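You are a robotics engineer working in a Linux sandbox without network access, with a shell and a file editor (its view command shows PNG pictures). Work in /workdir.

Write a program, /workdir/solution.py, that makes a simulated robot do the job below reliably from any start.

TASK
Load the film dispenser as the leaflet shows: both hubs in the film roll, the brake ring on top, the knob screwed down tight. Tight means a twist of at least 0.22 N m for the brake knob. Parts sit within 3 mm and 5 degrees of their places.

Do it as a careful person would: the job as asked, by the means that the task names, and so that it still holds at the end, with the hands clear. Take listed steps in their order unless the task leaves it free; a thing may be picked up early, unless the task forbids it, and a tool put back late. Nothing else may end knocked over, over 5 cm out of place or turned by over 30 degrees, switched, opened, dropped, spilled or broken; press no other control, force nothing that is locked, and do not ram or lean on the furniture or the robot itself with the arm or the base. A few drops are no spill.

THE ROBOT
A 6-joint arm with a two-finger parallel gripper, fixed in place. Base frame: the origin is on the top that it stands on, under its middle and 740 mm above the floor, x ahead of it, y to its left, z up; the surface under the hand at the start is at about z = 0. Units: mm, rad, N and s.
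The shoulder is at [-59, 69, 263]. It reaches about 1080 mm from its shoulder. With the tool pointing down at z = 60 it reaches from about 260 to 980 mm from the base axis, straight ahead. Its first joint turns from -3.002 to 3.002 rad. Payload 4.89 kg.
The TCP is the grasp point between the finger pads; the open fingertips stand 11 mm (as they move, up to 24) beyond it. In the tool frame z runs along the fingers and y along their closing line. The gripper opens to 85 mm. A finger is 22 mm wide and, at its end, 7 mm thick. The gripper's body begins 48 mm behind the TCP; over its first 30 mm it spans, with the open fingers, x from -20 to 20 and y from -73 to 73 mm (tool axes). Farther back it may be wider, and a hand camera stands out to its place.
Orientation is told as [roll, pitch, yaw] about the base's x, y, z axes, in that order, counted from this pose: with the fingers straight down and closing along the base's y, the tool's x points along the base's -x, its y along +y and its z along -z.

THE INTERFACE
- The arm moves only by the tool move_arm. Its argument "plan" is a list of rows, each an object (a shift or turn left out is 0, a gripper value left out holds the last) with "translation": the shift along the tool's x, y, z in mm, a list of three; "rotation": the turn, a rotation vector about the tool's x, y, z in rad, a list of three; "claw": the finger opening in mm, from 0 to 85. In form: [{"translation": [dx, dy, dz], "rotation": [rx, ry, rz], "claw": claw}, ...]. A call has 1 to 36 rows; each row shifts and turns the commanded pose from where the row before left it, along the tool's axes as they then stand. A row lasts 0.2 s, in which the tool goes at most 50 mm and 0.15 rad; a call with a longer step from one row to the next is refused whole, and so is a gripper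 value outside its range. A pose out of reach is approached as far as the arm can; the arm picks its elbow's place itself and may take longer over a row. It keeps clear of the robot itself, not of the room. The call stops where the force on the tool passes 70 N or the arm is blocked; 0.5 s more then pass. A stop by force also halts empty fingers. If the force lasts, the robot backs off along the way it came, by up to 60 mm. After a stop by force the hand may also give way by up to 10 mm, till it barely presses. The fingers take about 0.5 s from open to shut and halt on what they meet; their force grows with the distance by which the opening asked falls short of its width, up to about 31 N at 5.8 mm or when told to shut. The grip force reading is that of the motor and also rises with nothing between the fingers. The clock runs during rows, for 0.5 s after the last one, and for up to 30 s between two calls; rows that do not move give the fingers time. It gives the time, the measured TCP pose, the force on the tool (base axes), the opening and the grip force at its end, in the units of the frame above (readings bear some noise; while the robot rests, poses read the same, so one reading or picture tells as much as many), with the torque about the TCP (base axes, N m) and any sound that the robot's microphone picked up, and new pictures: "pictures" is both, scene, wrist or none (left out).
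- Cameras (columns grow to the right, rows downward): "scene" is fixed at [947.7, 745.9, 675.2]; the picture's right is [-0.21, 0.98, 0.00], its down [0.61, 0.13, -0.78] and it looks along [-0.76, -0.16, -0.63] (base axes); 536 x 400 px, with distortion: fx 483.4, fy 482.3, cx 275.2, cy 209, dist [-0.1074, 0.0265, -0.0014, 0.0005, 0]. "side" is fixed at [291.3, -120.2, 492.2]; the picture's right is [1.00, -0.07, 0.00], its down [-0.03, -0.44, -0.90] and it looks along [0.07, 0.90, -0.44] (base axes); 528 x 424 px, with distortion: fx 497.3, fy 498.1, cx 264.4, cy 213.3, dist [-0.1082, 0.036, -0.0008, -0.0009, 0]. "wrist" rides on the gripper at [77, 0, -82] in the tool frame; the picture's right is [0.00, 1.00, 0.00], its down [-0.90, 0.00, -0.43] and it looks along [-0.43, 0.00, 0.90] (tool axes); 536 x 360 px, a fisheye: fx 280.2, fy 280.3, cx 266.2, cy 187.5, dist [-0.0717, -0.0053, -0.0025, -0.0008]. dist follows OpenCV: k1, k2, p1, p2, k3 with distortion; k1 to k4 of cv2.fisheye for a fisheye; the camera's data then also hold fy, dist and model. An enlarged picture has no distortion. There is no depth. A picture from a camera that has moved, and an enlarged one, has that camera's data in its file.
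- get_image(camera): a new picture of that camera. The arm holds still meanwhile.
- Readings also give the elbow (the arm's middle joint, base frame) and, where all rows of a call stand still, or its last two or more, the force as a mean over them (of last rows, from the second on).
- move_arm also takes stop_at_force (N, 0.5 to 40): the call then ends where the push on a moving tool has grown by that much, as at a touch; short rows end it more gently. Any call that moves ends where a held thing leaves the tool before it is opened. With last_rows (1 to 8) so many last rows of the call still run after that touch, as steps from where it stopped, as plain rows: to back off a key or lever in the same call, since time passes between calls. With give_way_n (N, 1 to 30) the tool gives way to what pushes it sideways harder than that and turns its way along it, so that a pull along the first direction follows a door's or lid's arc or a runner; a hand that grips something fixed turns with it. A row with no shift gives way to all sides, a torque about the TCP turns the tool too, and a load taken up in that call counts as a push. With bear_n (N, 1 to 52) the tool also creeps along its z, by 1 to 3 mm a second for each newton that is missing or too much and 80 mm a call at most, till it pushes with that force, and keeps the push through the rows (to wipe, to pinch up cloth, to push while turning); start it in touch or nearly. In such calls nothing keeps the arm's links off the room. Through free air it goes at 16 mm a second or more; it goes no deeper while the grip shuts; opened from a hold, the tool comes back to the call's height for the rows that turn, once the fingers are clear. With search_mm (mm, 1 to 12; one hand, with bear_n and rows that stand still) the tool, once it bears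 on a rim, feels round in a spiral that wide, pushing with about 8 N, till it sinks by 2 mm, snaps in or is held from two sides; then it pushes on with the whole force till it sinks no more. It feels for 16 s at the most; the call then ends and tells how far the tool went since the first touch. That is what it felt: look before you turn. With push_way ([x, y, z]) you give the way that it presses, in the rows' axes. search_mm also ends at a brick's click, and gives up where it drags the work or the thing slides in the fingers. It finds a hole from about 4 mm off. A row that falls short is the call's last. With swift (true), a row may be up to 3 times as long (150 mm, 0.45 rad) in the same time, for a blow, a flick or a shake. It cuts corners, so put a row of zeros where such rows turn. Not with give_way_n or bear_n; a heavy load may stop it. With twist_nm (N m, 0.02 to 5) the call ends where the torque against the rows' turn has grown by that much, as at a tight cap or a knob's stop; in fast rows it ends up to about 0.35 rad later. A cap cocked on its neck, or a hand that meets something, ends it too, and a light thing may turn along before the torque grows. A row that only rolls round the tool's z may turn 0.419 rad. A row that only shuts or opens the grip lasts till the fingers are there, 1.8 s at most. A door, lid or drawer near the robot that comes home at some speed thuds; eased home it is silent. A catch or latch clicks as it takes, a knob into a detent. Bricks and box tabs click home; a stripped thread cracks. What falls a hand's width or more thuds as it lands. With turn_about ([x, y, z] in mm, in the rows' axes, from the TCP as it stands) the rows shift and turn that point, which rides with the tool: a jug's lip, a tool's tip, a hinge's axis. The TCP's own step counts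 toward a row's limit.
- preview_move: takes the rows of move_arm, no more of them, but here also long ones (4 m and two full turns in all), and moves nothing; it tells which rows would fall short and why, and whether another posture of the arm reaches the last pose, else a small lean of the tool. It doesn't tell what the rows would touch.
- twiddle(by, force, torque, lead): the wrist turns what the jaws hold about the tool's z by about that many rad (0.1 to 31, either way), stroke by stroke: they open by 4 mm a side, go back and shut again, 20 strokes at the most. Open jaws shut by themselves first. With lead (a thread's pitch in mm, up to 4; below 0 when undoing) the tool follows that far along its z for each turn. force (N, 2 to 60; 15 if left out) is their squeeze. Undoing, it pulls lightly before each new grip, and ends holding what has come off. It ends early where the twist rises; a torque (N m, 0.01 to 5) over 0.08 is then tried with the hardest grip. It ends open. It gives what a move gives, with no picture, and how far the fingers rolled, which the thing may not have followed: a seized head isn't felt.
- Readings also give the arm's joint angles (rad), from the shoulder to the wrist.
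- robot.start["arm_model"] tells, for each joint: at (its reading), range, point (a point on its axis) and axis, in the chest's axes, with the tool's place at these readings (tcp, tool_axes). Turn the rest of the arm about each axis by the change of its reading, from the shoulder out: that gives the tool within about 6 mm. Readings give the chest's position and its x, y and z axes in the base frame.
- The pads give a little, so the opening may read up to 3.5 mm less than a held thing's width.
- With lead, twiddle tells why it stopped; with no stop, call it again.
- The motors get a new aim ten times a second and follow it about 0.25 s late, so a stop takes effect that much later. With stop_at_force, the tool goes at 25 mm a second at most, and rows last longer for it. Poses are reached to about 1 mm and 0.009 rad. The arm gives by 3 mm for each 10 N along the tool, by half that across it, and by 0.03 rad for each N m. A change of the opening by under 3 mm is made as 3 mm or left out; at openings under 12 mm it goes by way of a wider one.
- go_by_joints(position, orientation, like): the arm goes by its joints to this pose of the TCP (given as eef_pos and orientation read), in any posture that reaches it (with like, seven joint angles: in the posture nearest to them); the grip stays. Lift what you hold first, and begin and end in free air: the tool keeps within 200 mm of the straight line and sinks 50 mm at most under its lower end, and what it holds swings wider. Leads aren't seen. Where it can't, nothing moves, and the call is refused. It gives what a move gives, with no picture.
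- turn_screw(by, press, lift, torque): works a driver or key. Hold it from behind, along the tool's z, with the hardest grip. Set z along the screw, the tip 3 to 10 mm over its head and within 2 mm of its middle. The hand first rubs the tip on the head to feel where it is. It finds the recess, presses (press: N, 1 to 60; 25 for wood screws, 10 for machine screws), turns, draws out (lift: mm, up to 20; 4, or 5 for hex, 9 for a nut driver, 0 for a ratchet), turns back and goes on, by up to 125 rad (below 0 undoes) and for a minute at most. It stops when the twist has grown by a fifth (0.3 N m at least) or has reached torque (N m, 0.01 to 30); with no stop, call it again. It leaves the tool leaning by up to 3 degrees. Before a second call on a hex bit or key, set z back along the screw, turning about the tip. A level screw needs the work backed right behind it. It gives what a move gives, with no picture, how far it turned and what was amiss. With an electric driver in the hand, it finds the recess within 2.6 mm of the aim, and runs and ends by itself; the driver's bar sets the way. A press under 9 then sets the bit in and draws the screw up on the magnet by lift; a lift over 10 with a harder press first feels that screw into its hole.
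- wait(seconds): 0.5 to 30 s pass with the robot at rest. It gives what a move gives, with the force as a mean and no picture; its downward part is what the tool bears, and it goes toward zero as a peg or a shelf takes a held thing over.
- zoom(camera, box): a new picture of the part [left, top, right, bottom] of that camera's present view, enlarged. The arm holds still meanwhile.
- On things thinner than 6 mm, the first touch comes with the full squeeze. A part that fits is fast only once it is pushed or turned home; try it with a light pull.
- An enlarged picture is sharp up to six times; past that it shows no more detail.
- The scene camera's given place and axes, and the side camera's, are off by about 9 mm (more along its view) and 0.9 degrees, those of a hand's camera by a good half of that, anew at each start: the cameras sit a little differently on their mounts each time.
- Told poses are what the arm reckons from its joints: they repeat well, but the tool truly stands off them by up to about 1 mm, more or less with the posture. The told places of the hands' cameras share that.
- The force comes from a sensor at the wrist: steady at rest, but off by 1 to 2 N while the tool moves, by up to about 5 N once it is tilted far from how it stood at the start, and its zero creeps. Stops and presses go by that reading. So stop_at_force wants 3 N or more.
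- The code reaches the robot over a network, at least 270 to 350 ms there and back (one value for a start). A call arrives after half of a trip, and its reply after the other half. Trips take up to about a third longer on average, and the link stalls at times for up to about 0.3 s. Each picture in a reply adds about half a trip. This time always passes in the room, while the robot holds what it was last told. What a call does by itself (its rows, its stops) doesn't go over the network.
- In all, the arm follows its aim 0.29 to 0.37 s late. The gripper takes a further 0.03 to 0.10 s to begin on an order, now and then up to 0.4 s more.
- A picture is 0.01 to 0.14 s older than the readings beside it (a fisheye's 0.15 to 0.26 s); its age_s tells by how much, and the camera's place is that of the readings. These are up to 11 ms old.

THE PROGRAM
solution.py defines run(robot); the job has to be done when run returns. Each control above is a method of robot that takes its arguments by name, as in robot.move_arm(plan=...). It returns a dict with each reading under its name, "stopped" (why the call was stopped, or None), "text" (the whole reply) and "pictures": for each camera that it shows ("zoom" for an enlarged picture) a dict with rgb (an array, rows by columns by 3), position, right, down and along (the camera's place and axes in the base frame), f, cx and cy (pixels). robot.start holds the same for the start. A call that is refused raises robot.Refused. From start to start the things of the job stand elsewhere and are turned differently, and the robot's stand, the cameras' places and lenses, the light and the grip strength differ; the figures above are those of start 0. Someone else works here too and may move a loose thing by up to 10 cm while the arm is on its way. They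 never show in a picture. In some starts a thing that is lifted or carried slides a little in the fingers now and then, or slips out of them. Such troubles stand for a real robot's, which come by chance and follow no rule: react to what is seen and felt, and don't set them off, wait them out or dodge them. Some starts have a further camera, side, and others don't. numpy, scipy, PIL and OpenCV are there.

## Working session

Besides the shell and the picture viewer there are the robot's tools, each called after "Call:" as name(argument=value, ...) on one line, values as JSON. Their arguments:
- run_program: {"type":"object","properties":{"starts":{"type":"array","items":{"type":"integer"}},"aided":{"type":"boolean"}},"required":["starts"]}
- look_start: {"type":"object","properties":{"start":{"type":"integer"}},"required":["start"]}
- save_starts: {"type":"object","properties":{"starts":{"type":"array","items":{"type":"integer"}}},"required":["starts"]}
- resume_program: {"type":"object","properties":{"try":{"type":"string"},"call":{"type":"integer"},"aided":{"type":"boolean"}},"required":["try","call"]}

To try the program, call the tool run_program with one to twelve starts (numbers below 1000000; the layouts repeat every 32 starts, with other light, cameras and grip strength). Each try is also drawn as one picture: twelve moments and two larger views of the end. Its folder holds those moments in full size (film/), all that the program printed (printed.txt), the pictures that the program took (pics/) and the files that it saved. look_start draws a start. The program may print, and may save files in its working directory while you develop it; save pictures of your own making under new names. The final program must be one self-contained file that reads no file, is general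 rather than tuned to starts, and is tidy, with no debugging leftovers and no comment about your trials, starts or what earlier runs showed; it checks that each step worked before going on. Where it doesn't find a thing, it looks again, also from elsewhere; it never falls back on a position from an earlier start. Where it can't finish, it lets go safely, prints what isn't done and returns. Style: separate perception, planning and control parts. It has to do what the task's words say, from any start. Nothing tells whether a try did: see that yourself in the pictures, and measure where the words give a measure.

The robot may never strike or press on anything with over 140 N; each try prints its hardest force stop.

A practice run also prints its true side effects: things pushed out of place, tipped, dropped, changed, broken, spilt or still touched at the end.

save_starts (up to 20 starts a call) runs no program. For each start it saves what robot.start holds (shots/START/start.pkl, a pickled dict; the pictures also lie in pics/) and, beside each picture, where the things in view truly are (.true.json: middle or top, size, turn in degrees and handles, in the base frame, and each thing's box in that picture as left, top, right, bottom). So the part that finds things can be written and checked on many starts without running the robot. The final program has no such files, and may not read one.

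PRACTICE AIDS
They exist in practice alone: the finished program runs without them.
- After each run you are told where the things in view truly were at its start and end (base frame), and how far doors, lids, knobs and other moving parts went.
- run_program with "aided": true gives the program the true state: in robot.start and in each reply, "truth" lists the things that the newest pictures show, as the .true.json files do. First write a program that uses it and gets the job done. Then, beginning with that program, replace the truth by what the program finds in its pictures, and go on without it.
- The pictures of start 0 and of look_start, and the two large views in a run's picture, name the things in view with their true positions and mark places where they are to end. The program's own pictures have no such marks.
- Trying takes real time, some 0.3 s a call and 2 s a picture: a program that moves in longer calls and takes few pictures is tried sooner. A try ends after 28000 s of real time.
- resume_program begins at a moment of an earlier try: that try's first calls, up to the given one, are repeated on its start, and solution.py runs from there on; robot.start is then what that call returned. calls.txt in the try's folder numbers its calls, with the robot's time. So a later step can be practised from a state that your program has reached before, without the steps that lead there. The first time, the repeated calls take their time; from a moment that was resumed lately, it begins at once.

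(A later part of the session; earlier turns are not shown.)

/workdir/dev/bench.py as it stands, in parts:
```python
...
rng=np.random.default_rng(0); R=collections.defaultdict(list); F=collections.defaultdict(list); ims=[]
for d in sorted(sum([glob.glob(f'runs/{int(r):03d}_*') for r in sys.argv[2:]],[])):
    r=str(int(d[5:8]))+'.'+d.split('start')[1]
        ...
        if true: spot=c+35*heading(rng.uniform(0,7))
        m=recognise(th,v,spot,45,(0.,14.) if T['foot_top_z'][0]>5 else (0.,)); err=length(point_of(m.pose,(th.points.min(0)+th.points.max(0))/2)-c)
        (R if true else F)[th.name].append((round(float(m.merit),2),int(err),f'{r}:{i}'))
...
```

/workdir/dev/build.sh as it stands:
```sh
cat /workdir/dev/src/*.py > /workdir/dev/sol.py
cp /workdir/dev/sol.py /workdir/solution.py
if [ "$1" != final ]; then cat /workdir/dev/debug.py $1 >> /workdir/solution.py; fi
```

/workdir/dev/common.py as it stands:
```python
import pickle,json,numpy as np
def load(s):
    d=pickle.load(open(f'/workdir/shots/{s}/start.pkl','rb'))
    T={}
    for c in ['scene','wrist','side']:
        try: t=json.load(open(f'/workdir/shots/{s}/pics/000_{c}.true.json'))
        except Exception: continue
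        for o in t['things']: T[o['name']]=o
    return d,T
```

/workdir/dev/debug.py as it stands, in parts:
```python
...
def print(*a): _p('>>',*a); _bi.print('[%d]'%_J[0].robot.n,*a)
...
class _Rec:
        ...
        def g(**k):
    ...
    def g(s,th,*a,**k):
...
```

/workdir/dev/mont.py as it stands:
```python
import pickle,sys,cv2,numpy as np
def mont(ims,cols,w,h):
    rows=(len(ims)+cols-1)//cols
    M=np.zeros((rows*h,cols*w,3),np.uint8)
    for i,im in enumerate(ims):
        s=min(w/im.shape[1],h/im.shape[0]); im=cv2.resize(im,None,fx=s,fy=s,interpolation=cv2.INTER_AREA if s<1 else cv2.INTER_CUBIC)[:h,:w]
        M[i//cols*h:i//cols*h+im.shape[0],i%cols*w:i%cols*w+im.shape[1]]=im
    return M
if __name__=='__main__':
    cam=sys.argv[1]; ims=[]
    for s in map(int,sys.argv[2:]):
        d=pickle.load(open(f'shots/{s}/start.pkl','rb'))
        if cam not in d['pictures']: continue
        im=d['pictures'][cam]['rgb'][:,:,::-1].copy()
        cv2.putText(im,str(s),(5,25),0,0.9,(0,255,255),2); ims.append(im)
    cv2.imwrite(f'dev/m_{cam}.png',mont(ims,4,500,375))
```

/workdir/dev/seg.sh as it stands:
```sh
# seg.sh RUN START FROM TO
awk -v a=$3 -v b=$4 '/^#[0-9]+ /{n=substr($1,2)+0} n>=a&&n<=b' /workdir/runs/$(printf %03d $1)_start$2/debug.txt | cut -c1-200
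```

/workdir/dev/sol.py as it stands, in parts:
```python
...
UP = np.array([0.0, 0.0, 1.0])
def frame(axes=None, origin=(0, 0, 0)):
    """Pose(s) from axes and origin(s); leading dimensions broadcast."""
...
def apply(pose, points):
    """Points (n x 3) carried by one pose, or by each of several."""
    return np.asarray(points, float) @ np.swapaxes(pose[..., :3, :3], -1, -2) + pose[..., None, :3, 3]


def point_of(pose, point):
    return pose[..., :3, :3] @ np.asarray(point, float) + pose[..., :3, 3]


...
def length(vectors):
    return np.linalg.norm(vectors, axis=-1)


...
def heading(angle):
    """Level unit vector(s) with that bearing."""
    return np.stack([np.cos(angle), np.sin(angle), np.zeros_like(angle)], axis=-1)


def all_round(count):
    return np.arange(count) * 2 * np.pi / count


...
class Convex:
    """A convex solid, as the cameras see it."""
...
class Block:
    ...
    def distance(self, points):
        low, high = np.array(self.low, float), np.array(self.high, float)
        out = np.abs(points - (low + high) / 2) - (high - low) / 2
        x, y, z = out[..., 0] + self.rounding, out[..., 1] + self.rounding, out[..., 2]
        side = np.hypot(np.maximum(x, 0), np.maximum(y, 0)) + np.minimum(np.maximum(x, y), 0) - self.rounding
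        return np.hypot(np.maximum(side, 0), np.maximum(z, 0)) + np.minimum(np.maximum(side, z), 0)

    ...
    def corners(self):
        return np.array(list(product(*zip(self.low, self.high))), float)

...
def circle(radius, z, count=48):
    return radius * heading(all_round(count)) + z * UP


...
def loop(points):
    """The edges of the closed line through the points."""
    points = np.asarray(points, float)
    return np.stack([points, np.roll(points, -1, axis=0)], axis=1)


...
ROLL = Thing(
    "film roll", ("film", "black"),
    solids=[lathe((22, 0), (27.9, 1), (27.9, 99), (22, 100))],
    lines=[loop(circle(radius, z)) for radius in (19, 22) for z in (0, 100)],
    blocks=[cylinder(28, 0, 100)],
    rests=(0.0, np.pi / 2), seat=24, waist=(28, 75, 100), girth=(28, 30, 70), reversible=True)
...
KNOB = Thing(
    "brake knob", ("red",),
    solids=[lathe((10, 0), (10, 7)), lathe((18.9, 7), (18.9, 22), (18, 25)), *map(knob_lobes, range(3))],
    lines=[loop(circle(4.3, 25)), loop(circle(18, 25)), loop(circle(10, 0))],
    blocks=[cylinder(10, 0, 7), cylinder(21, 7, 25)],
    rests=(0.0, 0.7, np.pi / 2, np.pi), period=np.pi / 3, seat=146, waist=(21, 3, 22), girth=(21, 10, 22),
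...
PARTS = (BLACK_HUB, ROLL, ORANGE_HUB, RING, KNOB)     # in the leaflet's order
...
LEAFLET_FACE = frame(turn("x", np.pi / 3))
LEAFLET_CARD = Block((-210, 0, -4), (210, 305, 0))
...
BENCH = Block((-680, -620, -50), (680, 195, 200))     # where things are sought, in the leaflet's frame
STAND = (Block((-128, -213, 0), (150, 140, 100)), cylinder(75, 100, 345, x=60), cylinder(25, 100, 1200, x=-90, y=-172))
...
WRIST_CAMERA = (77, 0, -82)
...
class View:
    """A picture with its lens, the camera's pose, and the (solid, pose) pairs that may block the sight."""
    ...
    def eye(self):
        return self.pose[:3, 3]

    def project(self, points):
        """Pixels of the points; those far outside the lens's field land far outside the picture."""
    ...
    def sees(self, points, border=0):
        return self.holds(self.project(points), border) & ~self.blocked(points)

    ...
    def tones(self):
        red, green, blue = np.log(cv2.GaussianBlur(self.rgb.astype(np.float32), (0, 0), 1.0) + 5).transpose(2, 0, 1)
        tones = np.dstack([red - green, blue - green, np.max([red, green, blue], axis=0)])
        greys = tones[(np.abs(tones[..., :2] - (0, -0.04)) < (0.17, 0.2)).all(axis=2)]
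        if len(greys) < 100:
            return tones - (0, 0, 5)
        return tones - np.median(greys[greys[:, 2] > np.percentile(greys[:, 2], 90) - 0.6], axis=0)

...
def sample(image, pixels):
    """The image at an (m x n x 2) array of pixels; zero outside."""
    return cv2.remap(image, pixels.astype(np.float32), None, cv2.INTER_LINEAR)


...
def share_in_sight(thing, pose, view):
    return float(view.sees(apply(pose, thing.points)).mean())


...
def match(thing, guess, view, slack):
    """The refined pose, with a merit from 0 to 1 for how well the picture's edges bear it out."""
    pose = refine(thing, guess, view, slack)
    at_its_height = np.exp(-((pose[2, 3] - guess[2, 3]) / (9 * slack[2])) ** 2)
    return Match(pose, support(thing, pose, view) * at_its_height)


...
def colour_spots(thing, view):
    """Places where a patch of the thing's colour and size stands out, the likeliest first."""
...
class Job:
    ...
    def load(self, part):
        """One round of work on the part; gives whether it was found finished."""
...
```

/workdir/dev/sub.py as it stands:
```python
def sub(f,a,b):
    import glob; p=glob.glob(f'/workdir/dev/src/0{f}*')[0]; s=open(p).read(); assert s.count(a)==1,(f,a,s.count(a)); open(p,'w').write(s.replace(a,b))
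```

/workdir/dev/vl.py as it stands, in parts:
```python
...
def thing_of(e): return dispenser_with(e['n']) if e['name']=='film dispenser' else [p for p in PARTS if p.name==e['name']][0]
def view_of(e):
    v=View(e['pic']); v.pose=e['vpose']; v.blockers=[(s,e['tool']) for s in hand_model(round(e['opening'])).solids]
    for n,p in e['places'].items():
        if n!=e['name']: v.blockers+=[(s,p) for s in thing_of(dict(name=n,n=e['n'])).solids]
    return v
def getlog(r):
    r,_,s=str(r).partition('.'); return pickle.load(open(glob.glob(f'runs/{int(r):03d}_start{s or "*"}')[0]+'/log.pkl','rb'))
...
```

```bash
cd /workdir; echo "--- 5"; bash dev/seg.sh 11 5 62 140 | grep -v "move 1 " | cut -c1-175; echo "--- 9"; bash dev/seg.sh 11 9 286 316 | grep -v "^#"; echo "--- 14"; bash dev/seg.sh 11 14 76 125 | grep -v "^#" | cut -c1-150
```

```text
--- 5
#62 move 9 t110 [423. 868. 96.3] F [0.1, 0.7, -0.5] Tz 0.06 w 78.3
 confirm film roll log 16 m 0.03 None true [314.0, 945.0, 50.0] tilt 0 0.1s
LOCATE film roll
 examine film roll log 17 m 0.84 [315.9 944.1 -0.6] t0.0 ERR [ 1.9 -0.9 -0.6] tilt 0 0.1s
>> Setback: the film roll was not where it had been seen.
PICK_UP film roll
#66 move 8 t115 [353.1 897.6 199.1] F [1.3, 0.5, -0.2] Tz 0.16 w 78.3
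#68 move 10 t121 [355.2 897.8 88.1] F [0.6, 0.5, 0.2] Tz 0.1 w 78.3
 confirm film roll log 18 m 0.84 [316.5 944. -0. ] t0.1 moved [ 0.6 -0.1 0.5] ERR [ 2.4 -1. -0. ] tilt 0 0.1s
#71 move 11 t126 [327.1 930.7 55.3] F [1.2, 0.2, -0.6] Tz 0.11 w 78.3
 confirm film roll log 19 m 0.84 [315.2 944.9 -0.9] t0.1 moved [-1.3 0.9 -0.9] ERR [ 1.1 -0.1 -0.9] tilt 0 0.1s
#74 move 3 t131 [327.4 930.6 75. ] F [1.0, 0.6, -2.4] Tz 0.12 w 55.5
SET_DOWN film roll
#75 move 25 t137 [202.9 479.8 229.9] F [0.5, -0.3, -1.7] Tz -0.02 w 55.5
#77 move 15 t146 [204.7 485.2 62.4] F [0.5, 0.0, -1.8] Tz 0.0 w 55.5
#78 move 10 t149 [205.8 485.1 48.1] F [0.6, 0.6, -0.6] Tz -0.06 w 55.5 stopped in row 10 FORCE
let_go foot 5.3
#80 move 3 t152 [182.1 508.6 91.7] F [0.5, -0.2, -1.3] Tz -0.03 w 73.5
#81 wait 0 t154 [182.2 508.6 91.6] F [0.6, -0.8, -0.9] Tz 0.01 w 73.5
>> UPSET film roll 1.5707963267948966
LOCATE film roll
 examine film roll log 20 m 0.94 [178.4 520.3 28.7] t89.3 ERR [-0.1 0.1 1.4] tilt 90 0.5s
PICK_UP film roll
 pick lean -0.77 roll -1.8 w 56 release 0.0
#85 move 17 t161 [246.6 453.7 200.1] F [0.4, 0.9, -0.5] Tz 0.09 w 78.9
#87 move 10 t167 [245.7 453. 83.5] F [0.8, 0.5, 0.2] Tz 0.09 w 78.9
 confirm film roll log 21 m 0.78 [179.3 520.5 28.1] t90.0 moved [ 0.9 0.2 -0.7] ERR [0.6 0.1 0.1] tilt 90 0.2s
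#90 move 12 t173 [219.7 480.2 43.8] F [0.6, -0.1, -0.1] Tz 0.05 w 78.9
 confirm film roll log 22 m 0.69 [178.8 520.5 27.2] t89.4 moved [-0.5 -0. -0.9] ERR [ 0.2 0.2 -0.3] tilt 90 0.2s
#93 move 3 t177 [219.6 480. 63.7] F [0.2, 0.0, -2.0] Tz -0.02 w 55.5
SET_DOWN film roll
#95 move 36 t184 [222.3 499.4 71.7] F [0.4, 0.8, 0.0] Tz -0.03 w 55.2 stopped in row 27 FORCE
>> Setback: the arm did not get to its pose.
#96 move 3 t186 [222.2 499.1 91.3] F [0.3, -0.3, -2.0] Tz 0.0 w 55.2
SET_DOWN film roll
#98 move 17 t191 [229. 491.4 73.6] F [0.8, -0.2, -1.6] Tz -0.04 w 55.2
#99 move 10 t193 [229.1 491.3 62.3] F [0.9, 0.0, -0.3] Tz 0.01 w 55.2 stopped in row 8 FORCE
let_go foot -19.6
#101 move 3 t196 [201.6 518.5 101.5] F [1.0, -0.5, -0.9] Tz -0.03 w 73.5
#102 wait 0 t198 [201.7 518.5 101.4] F [1.1, -0.5, -0.8] Tz -0.04 w 73.5
LOCATE film roll
 examine film roll log 23 m 0.00 None true [234.0, 479.0, 50.0] tilt 180 0.5s
 examine film roll log 24 m 0.52 None true [234.0, 479.0, 50.0] tilt 180 0.6s
 examine film roll log 25 m 0.75 None true [234.0, 479.0, 50.0] tilt 180 1.2s
#108 move 13 t207 [235.1 468.1 309.9] F [-0.5, 0.4, 0.0] Tz -0.02 w 73.5
 examine film roll log 26 m 0.71 None true [234.0, 479.0, 50.0] tilt 180 1.0s
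 examine film roll log 27 m 0.40 None true [234.0, 479.0, 50.0] tilt 180 0.7s
 examine film roll log 28 m 0.40 None true [234.0, 479.0, 50.0] tilt 180 0.9s
#114 move 17 t218 [648.4 398. 359.4] F [-0.6, 0.8, 0.3] Tz -0.02 w 85.2
 examine film roll log 29 m 0.53 None true [234.0, 479.0, 50.0] tilt 180 0.8s
 examine film roll log 30 m 0.48 None true [234.0, 479.0, 50.0] tilt 180 0.6s
 examine film roll log 31 m 0.39 None true [234.0, 479.0, 50.0] tilt 180 1.0s
#120 move 17 t227 [253.4 467. 311.2] F [0.2, 0.6, 0.4] Tz 0.0 w 85.2
 examine film roll log 32 m 0.74 None true [234.0, 479.0, 50.0] tilt 180 0.9s
 examine film roll log 33 m 0.32 None true [234.0, 479.0, 50.0] tilt 180 0.7s
 examine film roll log 34 m 0.38 None true [234.0, 479.0, 50.0] tilt 180 0.6s
#125 move 16 t236 [-80.1 639.6 359.1] F [0.1, 0.2, 0.4] Tz -0.02 w 85.2
 examine film roll log 35 m 0.22 None true [234.0, 479.0, 50.0] tilt 180 0.5s
 examine film roll log 36 m 0.48 None true [234.0, 479.0, 50.0] tilt 180 0.6s
 examine film roll log 37 m 0.74 None true [234.0, 479.0, 50.0] tilt 180 0.7s
#130 move 16 t244 [ 88.8 306.5 256.9] F [0.0, 0.8, 0.0] Tz -0.04 w 85.2
 examine film roll log 38 m 0.63 None true [234.0, 479.0, 50.0] tilt 180 1.0s
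 examine film roll log 39 m 0.94 None true [234.0, 479.0, 50.0] tilt 180 0.7s
 examine film roll log 40 m 0.60 None true [234.0, 479.0, 50.0] tilt 180 0.7s
#135 move 15 t252 [385.8 488.2 259.6] F [0.0, 0.1, 0.1] Tz -0.01 w 85.2
 examine film roll log 41 m 0.47 None true [234.0, 479.0, 50.0] tilt 180 0.7s
 examine film roll log 42 m 0.47 None true [234.0, 479.0, 50.0] tilt 180 1.1s
 examine film roll log 43 m 0.50 None true [234.0, 479.0, 50.0] tilt 180 1.0s
#140 move 14 t261 [643.3 649.1 238.9] F [-0.2, 0.7, 0.0] Tz 0.0 w 85.2
 examine film roll log 44 m 0.33 None true [234.0, 479.0, 50.0] tilt 180 1.1s
 examine film roll log 45 m 0.43 None true [234.0, 479.0, 50.0] tilt 180 0.8s
 examine film roll log 46 m 0.43 None true [234.0, 479.0, 50.0] tilt 180 1.0s
--- 9
let_go foot -116.1
>> UPSET brake knob 2.9
LOCATE brake knob
 examine brake knob log 62 m 0.91 [240.2 452.1 25.4] t179.4 ERR [ 1.2 0.3 -3.1] tilt 166 1.0s
PICK_UP brake knob
 pick lean -0.66 roll 0.8 w 42 release 1.5707963267948966
 confirm brake knob log 63 m 0.53 None true [239.0, 452.0, 16.0] tilt 166 0.2s
LOCATE brake knob
 examine brake knob log 64 m 0.71 [234.6 451.1 26.8] t178.5 ERR [-4.7 -0.7 -1.7] tilt 166 2.0s
>> Setback: the brake knob was not where it had been seen.
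PICK_UP brake knob
 pick lean -0.63 roll 1.0 w 42 release 1.5707963267948966
 confirm brake knob log 65 m 0.63 [233.3 452.3 27.6] t178.4 moved [-1.3 1.1 0.8] ERR [-6. 0.4 -0.9] tilt 166 0.2s
 confirm brake knob log 66 m 0.56 None true [239.0, 452.0, 16.0] tilt 166 0.2s
LOCATE brake knob
 examine brake knob log 67 m 0.75 [236.1 452.6 25.6] t177.9 ERR [-3.4 0.5 -2.9] tilt 166 1.7s
>> Setback: the brake knob was not where it had been seen.
PICK_UP brake knob
 pick lean -0.62 roll 1.0 w 42 release 1.5707963267948966
 confirm brake knob log 68 m 0.64 [232.8 451.9 28.2] t178.3 moved [-3.2 -0.7 2.7] ERR [-6.5 -0. -0.3] tilt 166 0.2s
 confirm brake knob log 69 m 0.50 None true [239.0, 452.0, 16.0] tilt 166 0.2s
LOCATE brake knob
 examine brake knob log 70 m 0.75 [235.6 452.3 25.6] t178.0 ERR [-3.8 0.3 -2.9] tilt 166 1.7s
>> Setback: the brake knob was not where it had been seen.
PICK_UP brake knob
 pick lean -0.62 roll 0.9 w 42 release 1.5707963267948966
 confirm brake knob log 71 m 0.64 [232.9 451.6 28.2] t178.4 moved [-2.8 -0.7 2.7] ERR [-6.5 -0.3 -0.2] tilt 166 0.2s
--- 14
>> UPSET film roll 1.5707963267948966
LOCATE film roll
 examine film roll log 19 m 0.88 [681.1 117.7 28. ] t89.4 ERR [ 0.1 -0.5 0.6] tilt 90 0.5s
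PICK_UP film roll
 pick lean -0.38 roll -0.0 w 56 release 0.0
 confirm film roll log 20 m 0.71 [680.7 117.9 28.6] t89.7 moved [-0.5 0.2 0.6] ERR [-0.3 -0. 0.8] tilt 90 0.2s
 confirm film roll log 21 m 0.75 [680.6 118. 28.7] t89.8 moved [-0.1 0.1 0.1] ERR [-0.4 0.1 0.8] tilt 90 0.2s
SET_DOWN film roll
>> Setback: the film roll left the fingers.
INSPECT_SPINDLE film roll
 confirm film dispenser log 22 m 0.90 [852. 317.4 -0.4] t0.2 moved [-0.3 -0. 0.2] ERR [ 0.1 1. -0.1] tilt 0 0.2s
 on_spindle film roll log 24 m 0.23 None true [642.0, 119.0, 28.0] tilt 90 0.8s
LOCATE film roll
 examine film roll log 25 m 0.41 None true [642.0, 119.0, 28.0] tilt 90 1.0s
 examine film roll log 26 m 0.52 None true [642.0, 119.0, 28.0] tilt 90 1.0s
 examine film roll log 27 m 0.46 None true [642.0, 119.0, 28.0] tilt 90 1.3s
 examine film roll log 28 m 0.91 [691.5 119.6 28.8] t88.1 ERR [-0.5 0.3 2.5] tilt 90 0.5s
PICK_UP film roll
 pick lean -0.75 roll -0.0 w 56 release 0.0
 confirm film roll log 29 m 0.37 None true [642.0, 119.0, 28.0] tilt 90 0.2s
LOCATE film roll
 examine film roll log 30 m 0.80 [692.8 119.8 28.1] t90.2 ERR [ 0.8 0.9 -0. ] tilt 90 1.1s
>> Setback: the film roll was not where it had been seen.
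PICK_UP film roll
 pick lean 0.78 roll -0.0 w 56 release 0.0
 confirm film roll log 31 m 0.93 [692.3 119.6 28.2] t89.8 moved [-0.5 -0.2 0.1] ERR [0.3 0.5 0.4] tilt 90 0.2s
 confirm film roll log 32 m 0.94 [692.4 120.3 29.6] t90.7 moved [0.1 0.7 1.4] ERR [0.4 0.9 0.9] tilt 90 0.2s
SET_DOWN film roll
let_go foot -8.7
```

```bash
cd /workdir; python dev/vl.py 11.5:21,22,25,26,32,39 11.14:20,25,29 11.9:62,63,64; grep -h "brake knob" runs/011_start14/debug.txt | cut -c1-150;  grep -h "orange hub log" runs/011_start9/debug.txt | cut -c1-150
```

```text
LOCATE brake knob
 examine brake knob log 10 m 0.71 [456.7 306.2 -0.1] t0.0 ERR [-0.3 2.2 -0.6] tilt 0 1.3s
PICK_UP brake knob
 confirm brake knob log 65 m 0.86 [456.8 304.8 1. ] t0.0 moved [ 0.1 -1.4 1.1] ERR [-0.2 0.7 0.5] tilt 0 0.2s
 confirm brake knob log 66 m 0.93 [457.1 304.7 1.1] t0.1 moved [ 0.3 -0. 0.1] ERR [0. 0.7 0.6] tilt 0 0.3s
SET_DOWN brake knob
>> UPSET brake knob 1.5707963267948966
LOCATE brake knob
 examine brake knob log 67 m 0.26 None true [565.0, 185.0, 21.0] tilt 90 1.1s
 examine brake knob log 68 m 0.85 [564.7 196.9 21.5] t90.1 ERR [-0.4 -0.6 0.5] tilt 90 0.8s
PICK_UP brake knob
 confirm brake knob log 69 m 0.74 [564.3 197.7 21. ] t89.2 moved [-0.4 0.8 -0.5] ERR [-0.7 0.2 0.2] tilt 90 0.2s
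 confirm brake knob log 70 m 0.84 [564. 198. 21.6] t90.0 moved [-0.3 0.4 0.6] ERR [-1. 0.5 0.6] tilt 90 0.2s
SET_DOWN brake knob
>> UPSET brake knob 2.9
LOCATE brake knob
 examine brake knob log 71 m 0.76 [572.4 182.2 25. ] t178.6 ERR [ 0.2 0. -0.5] tilt 180 2.0s
PICK_UP brake knob
 confirm brake knob log 72 m 0.79 [571.9 181.5 25.2] t178.8 moved [-0.5 -0.7 0.2] ERR [-0.3 -0.7 -0.3] tilt 180 0.2s
 confirm brake knob log 73 m 0.76 [572. 181.9 25.2] t178.0 moved [ 0.1 0.3 -0.1] ERR [-0.3 -0.4 -0.3] tilt 180 0.3s
SET_DOWN brake knob
LOCATE brake knob
 examine brake knob log 74 m 0.82 [531.6 197.8 20.9] t90.7 ERR [-0.4 0.3 -0.3] tilt 90 1.0s
PICK_UP brake knob
 confirm brake knob log 75 m 0.89 [531.9 196.7 21.7] t89.9 moved [ 0.3 -1. 0.8] ERR [-0.3 -0.8 0.7] tilt 90 0.2s
 confirm brake knob log 76 m 0.83 [531.8 196.6 22. ] t90.6 moved [-0.1 -0.1 0.3] ERR [-0.4 -0.9 0.9] tilt 90 0.2s
SET_DOWN brake knob
LOCATE brake knob
 examine brake knob log 77 m 0.84 [540.8 240.2 0.2] t0.0 ERR [-0.2 1.2 -0.3] tilt 0 0.4s
PICK_UP brake knob
 confirm brake knob log 78 m 0.91 [540.7 239.6 0.5] t0.1 moved [-0.2 -0.5 0.3] ERR [-0.3 0.6 0. ] tilt 0 0.2s
 confirm brake knob log 79 m 0.92 [540.7 239.4 0.8] t0.1 moved [-0. -0.2 0.3] ERR [-0.3 0.4 0.3] tilt 0 0.2s
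THREAD brake knob
 in_hand brake knob log 81 m 0.90 [852.2 316.2 183.2] t0.6 slid [-0.2 0.6 -0.3] y 0.3 [-0.4 -0.5 0. ] ERR [0.3 0.3 0.7] tilt 1 0.1s
INSPECT_SPINDLE brake knob
 on_spindle brake knob log 83 m 0.93 [848.9 316.7 146.9] t0.3 off [-0.9 0.2 1.3] ERR [-1. 0.7 1.4] tilt 0 0.7s
 examine orange hub log 11 m 0.98 [132.1 277.7 -0.6] t0.0 ERR [-0.9 0.7 -0.6] tilt 0 0.1s
 confirm orange hub log 32 m 0.96 [134.4 277.1 0.3] t0.0 moved [ 2.3 -0.6 0.8] ERR [1.4 0.1 0.3] tilt 0 0.1s
 confirm orange hub log 33 m 1.00 [134.5 276.8 0.3] t0.1 moved [ 0.1 -0.3 -0. ] ERR [ 1.5 -0.2 0.3] tilt 0 0.2s
 examine orange hub log 34 m 0.94 [196.1 490.6 15.9] t69.5 ERR [ 0.4 1. -0.1] tilt 69 0.5s
 confirm orange hub log 36 m 0.80 [196.3 490.8 15.5] t69.5 moved [ 0.2 0.2 -0.5] ERR [ 0.4 1.3 -0.6] tilt 69 0.1s
 confirm orange hub log 37 m 0.98 [196.4 490.3 15.6] t69.2 moved [ 0.1 -0.5 0.1] ERR [ 0.5 0.9 -0.4] tilt 69 0.2s
 examine orange hub log 38 m 0.87 [184.5 456.4 34. ] t179.1 ERR [ 0.6 0.6 -0. ] tilt 180 0.5s
 confirm orange hub log 39 m 0.86 [183.9 455.6 34.2] t177.4 moved [-0.6 -0.9 0.2] ERR [0.4 0.1 0.2] tilt 180 0.1s
 confirm orange hub log 40 m 0.87 [184.8 456.4 34.5] t179.7 moved [1. 0.8 0.3] ERR [0.8 0.3 0.5] tilt 180 0.2s
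 examine orange hub log 41 m 0.89 [167.1 467.2 15.3] t70.3 ERR [ 0.2 0.4 -0.9] tilt 69 0.4s
 confirm orange hub log 42 m 0.95 [166.3 467.3 15.9] t69.2 moved [-0.7 0.1 0.6] ERR [-0.3 0.5 -0.1] tilt 69 0.1s
 confirm orange hub log 43 m 0.96 [166.7 466.9 16.5] t69.7 moved [ 0.4 -0.3 0.6] ERR [-0.1 0.2 0.4] tilt 69 0.2s
 examine orange hub log 44 m 0.95 [179.6 480.5 0.2] t0.0 ERR [0.6 0.5 0.2] tilt 0 0.1s
 confirm orange hub log 45 m 0.98 [179.1 480.4 0.1] t0.1 moved [-0.5 -0.1 -0.1] ERR [0.1 0.4 0.1] tilt 0 0.1s
 confirm orange hub log 46 m 0.97 [179.3 480.3 0.6] t0.1 moved [ 0.2 -0. 0.5] ERR [0.3 0.3 0.6] tilt 0 0.2s
 in_hand orange hub log 48 m 0.85 [ 57.2 538.9 182.9] t0.6 slid [ 0.2 0.8 -0. ] y 0.0 [-0.1 -0.1 0. ] ERR [0.3 1.1 0.9] tilt 0 0.1s
 on_spindle orange hub log 50 m 0.88 [ 57.8 537.9 102.6] t0.1 off [-0.1 -0.7 0.6] ERR [-0.2 -0.1 0.6] tilt 0 0.2s
```

View /workdir/dev/a.png

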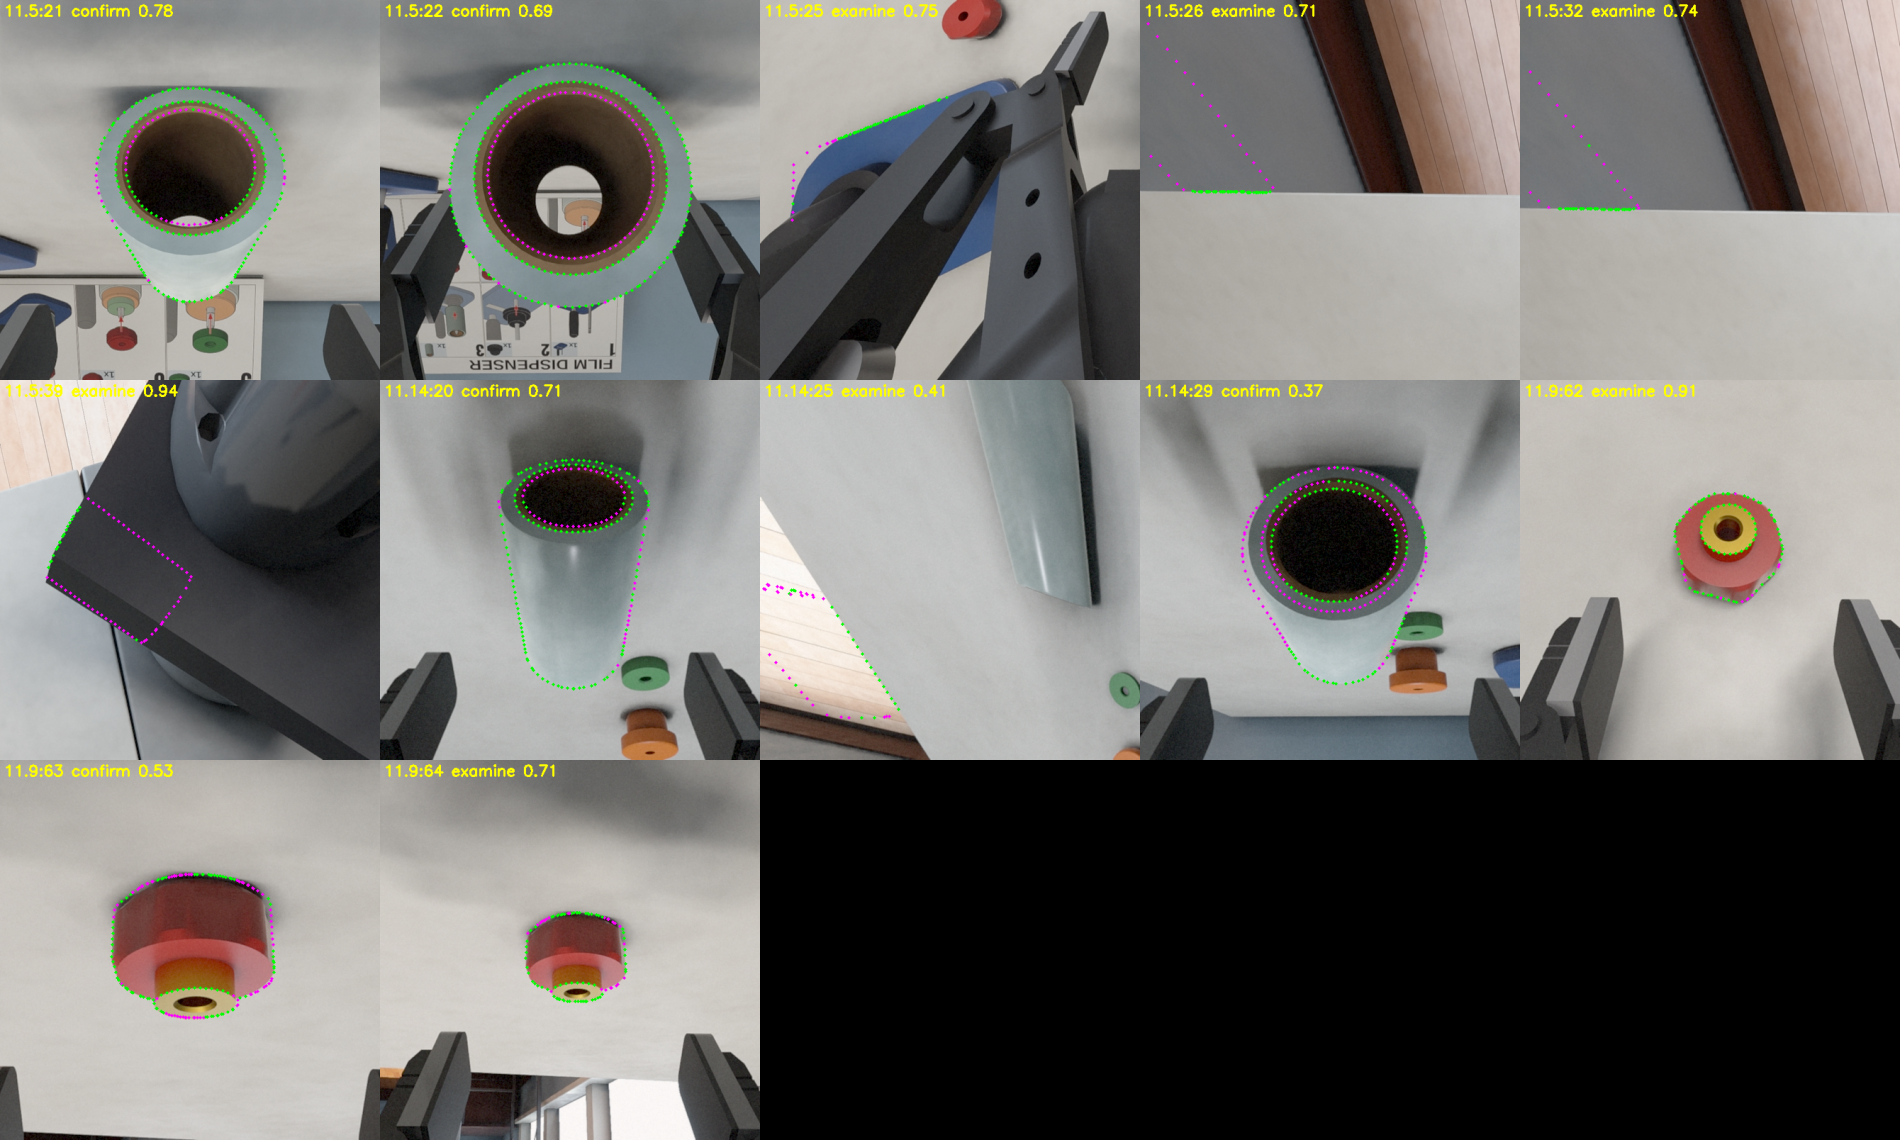

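```bash
cd /workdir; ls runs/011_start5/pics | sed -n '1,12p;60,70p' | tr '\n' ' '; cat runs/011_start5/pics/003_wrist.json 2>/dev/null | tr -d ' \n' | cut -c1-500; echo; sed -n '1,4p;108,111p' runs/011_start5/calls.txt | cut -c1-150; cat dev/det.py | head -40
```

```text
000_scene.json 000_scene.png 000_side.json 000_side.png 000_wrist.json 000_wrist.png 001_scene.json 001_scene.png 002_side.json 002_side.png 003_wrist.json 003_wrist.png 052_zoom.png 072_zoom.json 072_zoom.png 073_zoom.json 073_zoom.png 077_wrist.json 077_wrist.png 080_zoom.json 080_zoom.png 081_wrist.json 081_wrist.png {"position":[129.0,605.4,376.5],"right":[0.0022,1.0,-0.0006],"down":[0.9017,-0.0017,0.4322],"along":[0.4322,-0.0014,-0.9017],"f":280.2,"cx":266.2,"cy":187.5,"fy":280.3,"dist":[-0.0717,-0.0053,-0.0025,-0.0008],"model":"fisheye","age_s":0.21}

1 0.2 s get_image
2 1.5 s get_image
3 2.8 s get_image
4 3.4 s zoom
108 206.9 s move_arm
109 207.2 s get_image
110 207.9 s zoom
111 209.3 s zoom
import sys,pickle,time; sys.path.insert(0,'dev')
exec(''.join(open(f'dev/src/{f}').read() for f in['01_head.py','02_models.py','03_fit.py']))
from common import load
np.set_printoptions(precision=0,suppress=True,linewidth=200)
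K={'film dispenser':dispenser_with(0),'black hub':BLACK_HUB,'stretch film roll':ROLL,'orange hub':ORANGE_HUB,'brake ring':RING,'brake knob':KNOB}
LF={}; ext=[]
for s in range(40):
    d,T=load(s); V={c:View(p) for c,p in d['pictures'].items()}; t=time.time()
    F={c:find_leaflet(v) for c,v in V.items()}; dt=time.time()-t
    b=max(F.values(),key=lambda f:f.merit); ref=b.pose
    if 'leaflet' in T:
        R=turn('z',np.radians(T['leaflet']['yaw'])); ref=frame(R,np.array(T['leaflet']['centre'])*[1,1,0]+R@[0,-96.5,0])
    LF[s]=ref; inv=np.linalg.inv(ref)
    line=f"{s} {'T' if 'leaflet' in T else '-'} "+' '.join(f"{c[:2]} {f.merit:.2f}{(inv@f.pose)[:2,3]}" for c,f in F.items())
    for c,v in V.items():
        v.blockers=[(Convex(LEAFLET_CARD.corners()),b.pose@LEAFLET_FACE)]
        if c=='wrist': v.blockers+=[(h,frame(tool_axes(0,0),d['eef_pos'])) for h in hand_model(85).solids]
        line+=f' |{c[:2]} '
        for n,k in K.items():
            sp=colour_spots(k,v); sp=sp[BENCH.distance(apply(np.linalg.inv(b.pose),sp))<0]; P=np.array(T[n]['centre']); ext.append(point_of(inv,P))
            e=length((sp-P)[:,:2]); i=np.nonzero(e<50)[0]; line+=(str(min(i[0],9)) if len(i) else 'x')
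    print(line)
print(dt,np.min(ext,0),np.max(ext,0)); pickle.dump(LF,open('dev/leaf.pkl','wb'))
```

```bash
cd /workdir; PYTHONPATH=dev python - <<'E'
from sub import sub
sub(2,"for radius in (19, 22)","for radius in (19.4, 22)")
sub(2,"loop(circle(18, 25)), loop(circle(10, 0))]","loop(circle(18, 25)), loop(circle(5, 0)), loop(circle(10, 0))]")
sub(2,"rests=(0.0, 0.7, np.pi / 2, np.pi), period","rests=(0.0, 0.7, np.pi / 2, 2.9, np.pi), period")
sub(3,'''    seen = view.sees(apply(pose, points), 3)
''','''    seen = np.flatnonzero(view.sees(apply(pose, points), 3))
    seen = seen[np.unique(pixels[seen] // spacing, axis=0, return_index=True)[1]]      # edges that coincide count once
''')
E
bash dev/build.sh
cat > dev/t.py <<'E'
from vl import *
import sol
def test(name,ids,mk,vals):
    E=[getlog(r)[i] for r,i in ids]; V=[view_of(e) for e in E]
    for x in vals:
        k=mk(x); sol.PARTS=PARTS+(k,)
        print(name,x,[round(match(k,e['pose'],v,(5,5,2,.1,.1,.3)).merit,2).item() for e,v in zip(E,V)])
from dataclasses import replace
test('bore',[('11.5',21),('11.5',22),('11.14',20),('11.14',21),('11.14',29),('8.4',25),('8.4',26),('8.4',34)],lambda x:replace(ROLL,lines=[loop(circle(r,z)) for r in(x,22) for z in(0,100)]),(18.8,19,19.2,19.4,19.6))
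test('hole',[('11.14',72),('11.14',73),('11.14',69),('11.14',70),('11.14',75)],lambda x:replace(KNOB,lines=KNOB.lines[:2]+[loop(circle(x,0)),loop(circle(10,0))]),(4,4.5,5,5.3,5.6,6))
E
python dev/t.py
cat > dev/spots.py <<'E'
from vl import *
import json,re,collections,os
from PIL import Image
LF=pickle.load(open('dev/leaf.pkl','rb')); R=collections.defaultdict(list); ims=[]
for d in sorted(sum([glob.glob(f'runs/{int(r):03d}_*') for r in sys.argv[2:]],[])):
    s=int(d.split('start')[1]); r=f'{int(d[5:8])}.{s}'; L=getlog(r); done=set()
    for f in sorted(glob.glob(d+'/pics/*_wrist.png'))[1:]:
        c=int(os.path.basename(f)[:3]); pic=json.load(open(f[:-3]+'json')); key=tuple(np.round(np.array(pic['position'])/5))
        e=next((e for e in L if e['call']>c),None)
        if e is None or key in done or length(point_of(e['tool'],WRIST_CAMERA)-pic['position'])>5: continue
        done.add(key); pic['rgb']=np.array(Image.open(f).convert('RGB'))
        for th in PARTS[e['n']:]:
            if sys.argv[1] not in th.name: continue
            T=e['truth'].get({'film roll':'stretch film roll'}.get(th.name,th.name))
            if T is None or T['foot_top_z'][0]>16: continue
            v=view_of(dict(e,name=th.name,pic=pic,vpose=View(pic).told@np.linalg.inv(View(e['pic']).told)@e['vpose']))
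            v.blockers+=[(Convex(STAND[0].corners()),np.eye(4)),(Convex(LEAFLET_CARD.corners()),LF[s%32]@LEAFLET_FACE)]
            P=np.array(T['centre'])
            if share_in_sight(th,frame(origin=P-th.middle),v)<.75: continue
            sp=colour_spots(th,v); sp=sp[BENCH.distance(apply(np.linalg.inv(LF[s%32]),sp))<0]
            i=np.nonzero(length((sp-P)[:,:2])<45)[0]; k=int(min(i[0],8)) if len(i) else 9; R[th.name].append(k)
            if k>1:
                im=pic['rgb'][:,:,::-1].copy()
                for j,q in enumerate(v.project(sp[:4]) if len(sp) else []): cv2.putText(im,str(j),tuple(q.astype(int)),0,.6,(255,0,255),2)
                cv2.circle(im,tuple(v.project(P)[0].astype(int)),40,(0,255,0)); cv2.putText(im,f'{r}#{c} {th.name} {k}',(5,22),0,.7,(0,255,255),2); ims.append(im)
for k in R: print(k,sorted(collections.Counter(R[k]).items()))
if ims: cv2.imwrite('dev/a.png',mont(ims[::max(1,len(ims)//12)][:12],4,470,316))
E
time python dev/spots.py " " 8 10 11
```

```text
bore 18.8 [0.78, 0.85, 0.7, 0.75, 0.71, 0.79, 0.78, 0.72]
bore 19 [0.78, 0.69, 0.71, 0.75, 0.36, 0.78, 0.77, 0.72]
bore 19.2 [0.77, 0.7, 0.74, 0.73, 0.39, 0.79, 0.77, 0.71]
bore 19.4 [0.78, 0.7, 0.81, 0.73, 0.4, 0.79, 0.77, 0.71]
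bore 19.6 [0.75, 0.7, 0.8, 0.74, 0.38, 0.8, 0.79, 0.77]
hole 4 [0.67, 0.77, 0.7, 0.84, 0.91]
hole 4.5 [0.72, 0.75, 0.73, 0.84, 0.91]
hole 5 [0.77, 0.7, 0.71, 0.83, 0.91]
hole 5.3 [0.79, 0.78, 0.71, 0.84, 0.91]
hole 5.6 [0.78, 0.78, 0.72, 0.84, 0.91]
hole 6 [0.74, 0.72, 0.71, 0.84, 0.91]
black hub [(0, 27), (1, 1), (2, 2), (3, 2)]
orange hub [(0, 20), (9, 9)]
brake ring [(0, 36)]
brake knob [(0, 34), (9, 2)]
film roll [(0, 22), (6, 1)]
real	0m8.718s
user	0m15.968s
sys	0m0.516s
```

View /workdir/dev/a.png

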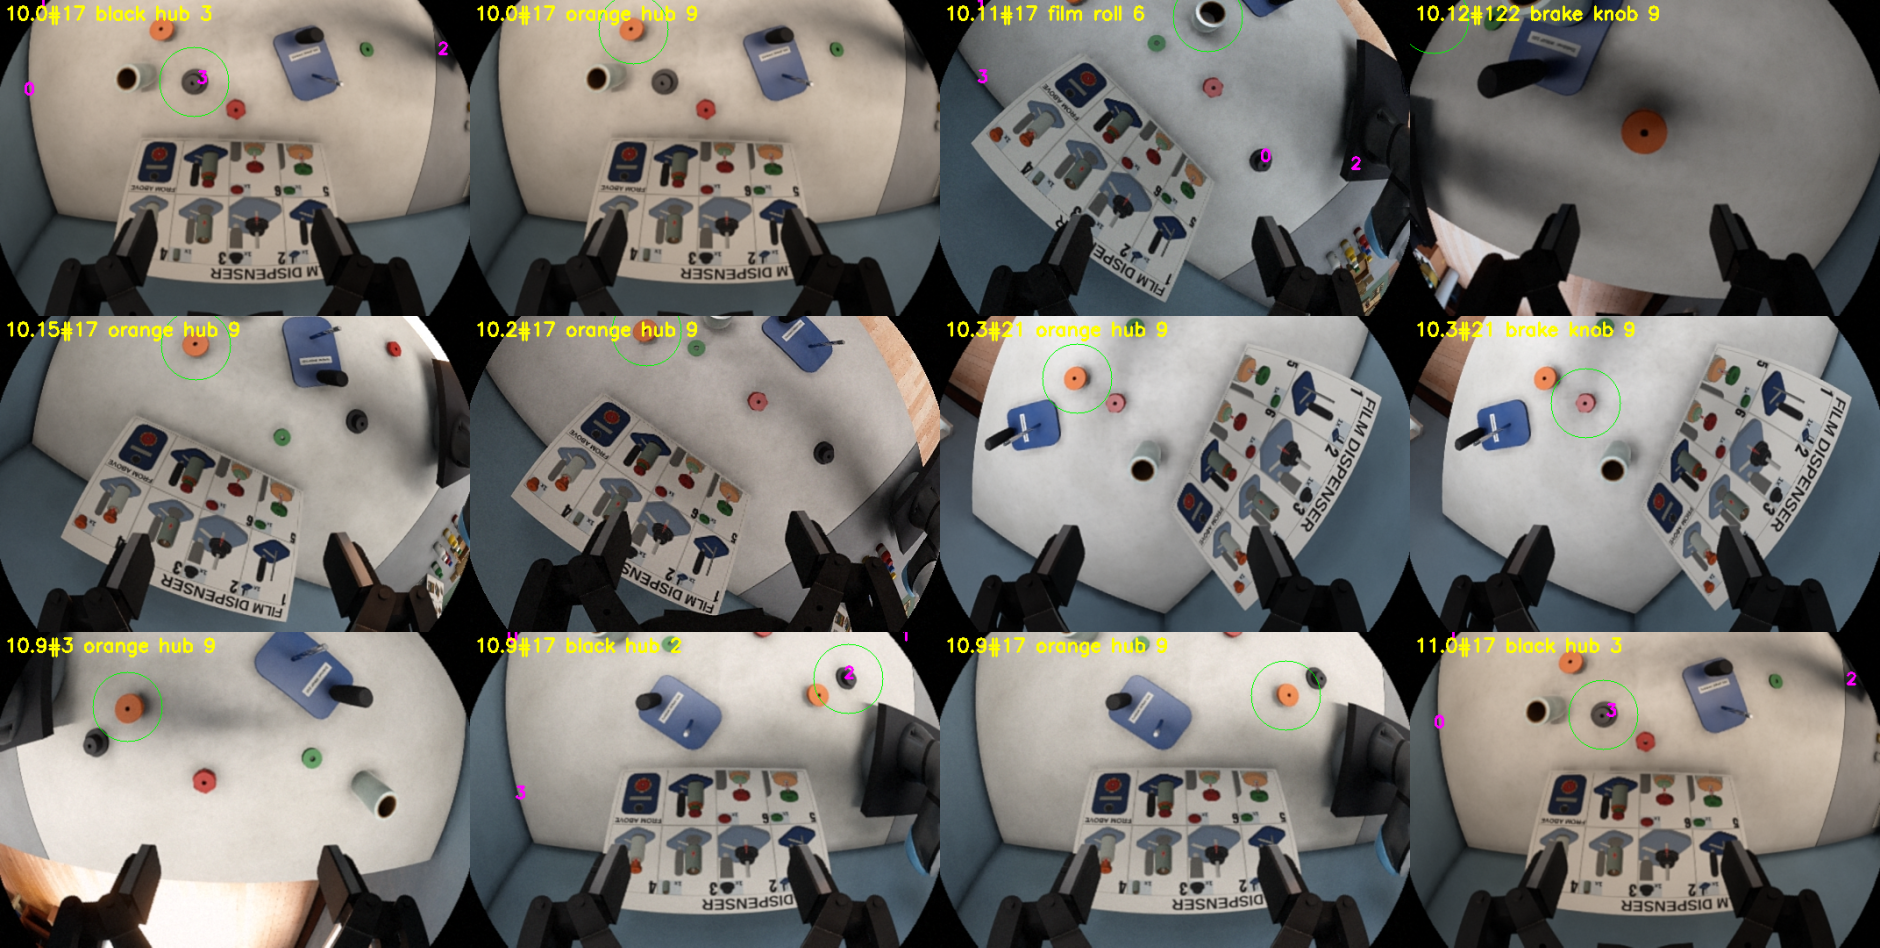

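```bash
cd /workdir; cat > dev/t.py <<'E'
from vl import *
import collections
np.set_printoptions(precision=2,suppress=True,linewidth=220)
for r,i in [('11.5',21),('11.5',22),('11.14',20),('11.14',21),('8.4',25),('8.4',26),('8.4',34),('8.4',24),('10.9',16)]:
    e=getlog(r)[i]; v=view_of(e); z=100 if point_of(np.linalg.inv(e['pose']),v.eye)[2]>50 else 0
    rr=np.arange(17,23.1,.25); P=apply(e['pose'],(rr[:,None,None]*heading(all_round(90))+z*UP).reshape(-1,3))
    im=sample(np.log(v.rgb.astype(np.float32)+25),v.project(P).reshape(len(rr),90,2)); g=np.median(length(im[2:]-im[:-2]),axis=1)
    print(r,i,[(float(a),round(float(b),2)) for a,b,c,d in zip(rr[2:],g[1:],g,g[2:]) if b>c and b>d and b>.04])
C=collections.defaultdict(list)
for d in sorted(glob.glob('runs/008*')+glob.glob('runs/01[01]*')):
    for e in getlog(f"{int(d[5:8])}.{d.split('start')[1]}"):
        if e['merit']>.8 and e.get('kind') in('examine','confirm') and e['name']!='film dispenser':
            th=thing_of(e); v=view_of(e)
            T=e['truth'].get({'film roll':'stretch film roll'}.get(th.name,th.name))
            if length(point_of(e['pose'],th.middle)-T['centre'])>15: continue
            body=max(th.solids[:2],key=lambda s:s.volume).points; mid=body.mean(0); pts=apply(e['pose'],np.vstack([mid+s*(body-mid) for s in(.4,.8)])); px=v.project(pts)[v.sees(pts)]
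            t=sample(v.tones.astype(np.float32),px[None])[0]
            if th is ROLL: C['bore'].append(np.median(t[t[:,2]<-.8],0)) if (t[:,2]<-.8).sum()>10 else 0; t=t[t[:,2]>-.8]
            C[th.name].append(np.median(t,0))
for k,v in C.items(): print(k,len(v)); print(np.percentile(v,[0,5,50,95,100],axis=0).T)
E
python dev/t.py
```

```text
11.5 21 [(18.25, 0.21), (19.25, 0.15), (20.25, 0.43), (22.0, 0.89)]
11.5 22 [(18.5, 0.48), (20.25, 0.37), (22.0, 0.89)]
11.14 20 [(18.25, 0.08), (20.0, 0.27), (20.75, 0.09), (22.0, 0.49)]
11.14 21 [(18.25, 0.1), (19.0, 0.09), (20.0, 0.24), (22.0, 0.75)]
8.4 25 [(18.25, 0.13), (20.25, 0.47), (22.0, 0.83)]
8.4 26 [(18.0, 0.09), (18.5, 0.08), (20.25, 0.24), (22.0, 0.79)]
8.4 34 [(17.5, 0.11), (18.5, 0.08), (20.25, 0.26), (22.0, 0.82)]
8.4 24 [(18.25, 0.17), (19.0, 0.17), (20.25, 0.4), (22.0, 0.62)]
10.9 16 [(18.75, 0.41), (20.25, 0.32), (22.0, 0.53)]
black hub 72
[[-0.04 -0.03  0.    0.04  0.14]
 [-0.04  0.01  0.05  0.08  0.1 ]
 [-3.07 -2.61 -1.98 -1.02 -0.88]]
orange hub 96
[[ 0.51  0.61  0.81  0.99  1.05]
 [-1.2  -1.04 -0.77 -0.49 -0.28]
 [-1.28 -1.1  -0.34  0.18  0.23]]
brake ring 66
[[-0.83 -0.78 -0.65 -0.47 -0.43]
 [-0.69 -0.65 -0.52 -0.36 -0.35]
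 [-1.75 -1.52 -0.92 -0.33 -0.29]]
brake knob 75
[[ 0.39  0.5   1.04  1.45  1.57]
 [-0.12 -0.11 -0.03  0.04  0.05]
 [-1.83 -1.48 -0.24  0.    0.12]]
bore 69
[[-0.14 -0.09  0.11  0.43  0.5 ]
 [-0.48 -0.35 -0.05  0.02  0.05]
 [-3.01 -2.89 -1.94 -0.96 -0.9 ]]
film roll 79
[[nan nan nan nan nan]
 [nan nan nan nan nan]
 [nan nan nan nan nan]]
numpy/_core/fromnumeric.py:3860: RuntimeWarning: Mean of empty slice.
  return _methods._mean(a, axis=axis, dtype=dtype,
numpy/_core/_methods.py:136: RuntimeWarning: invalid value encountered in divide
  ret = um.true_divide(
```

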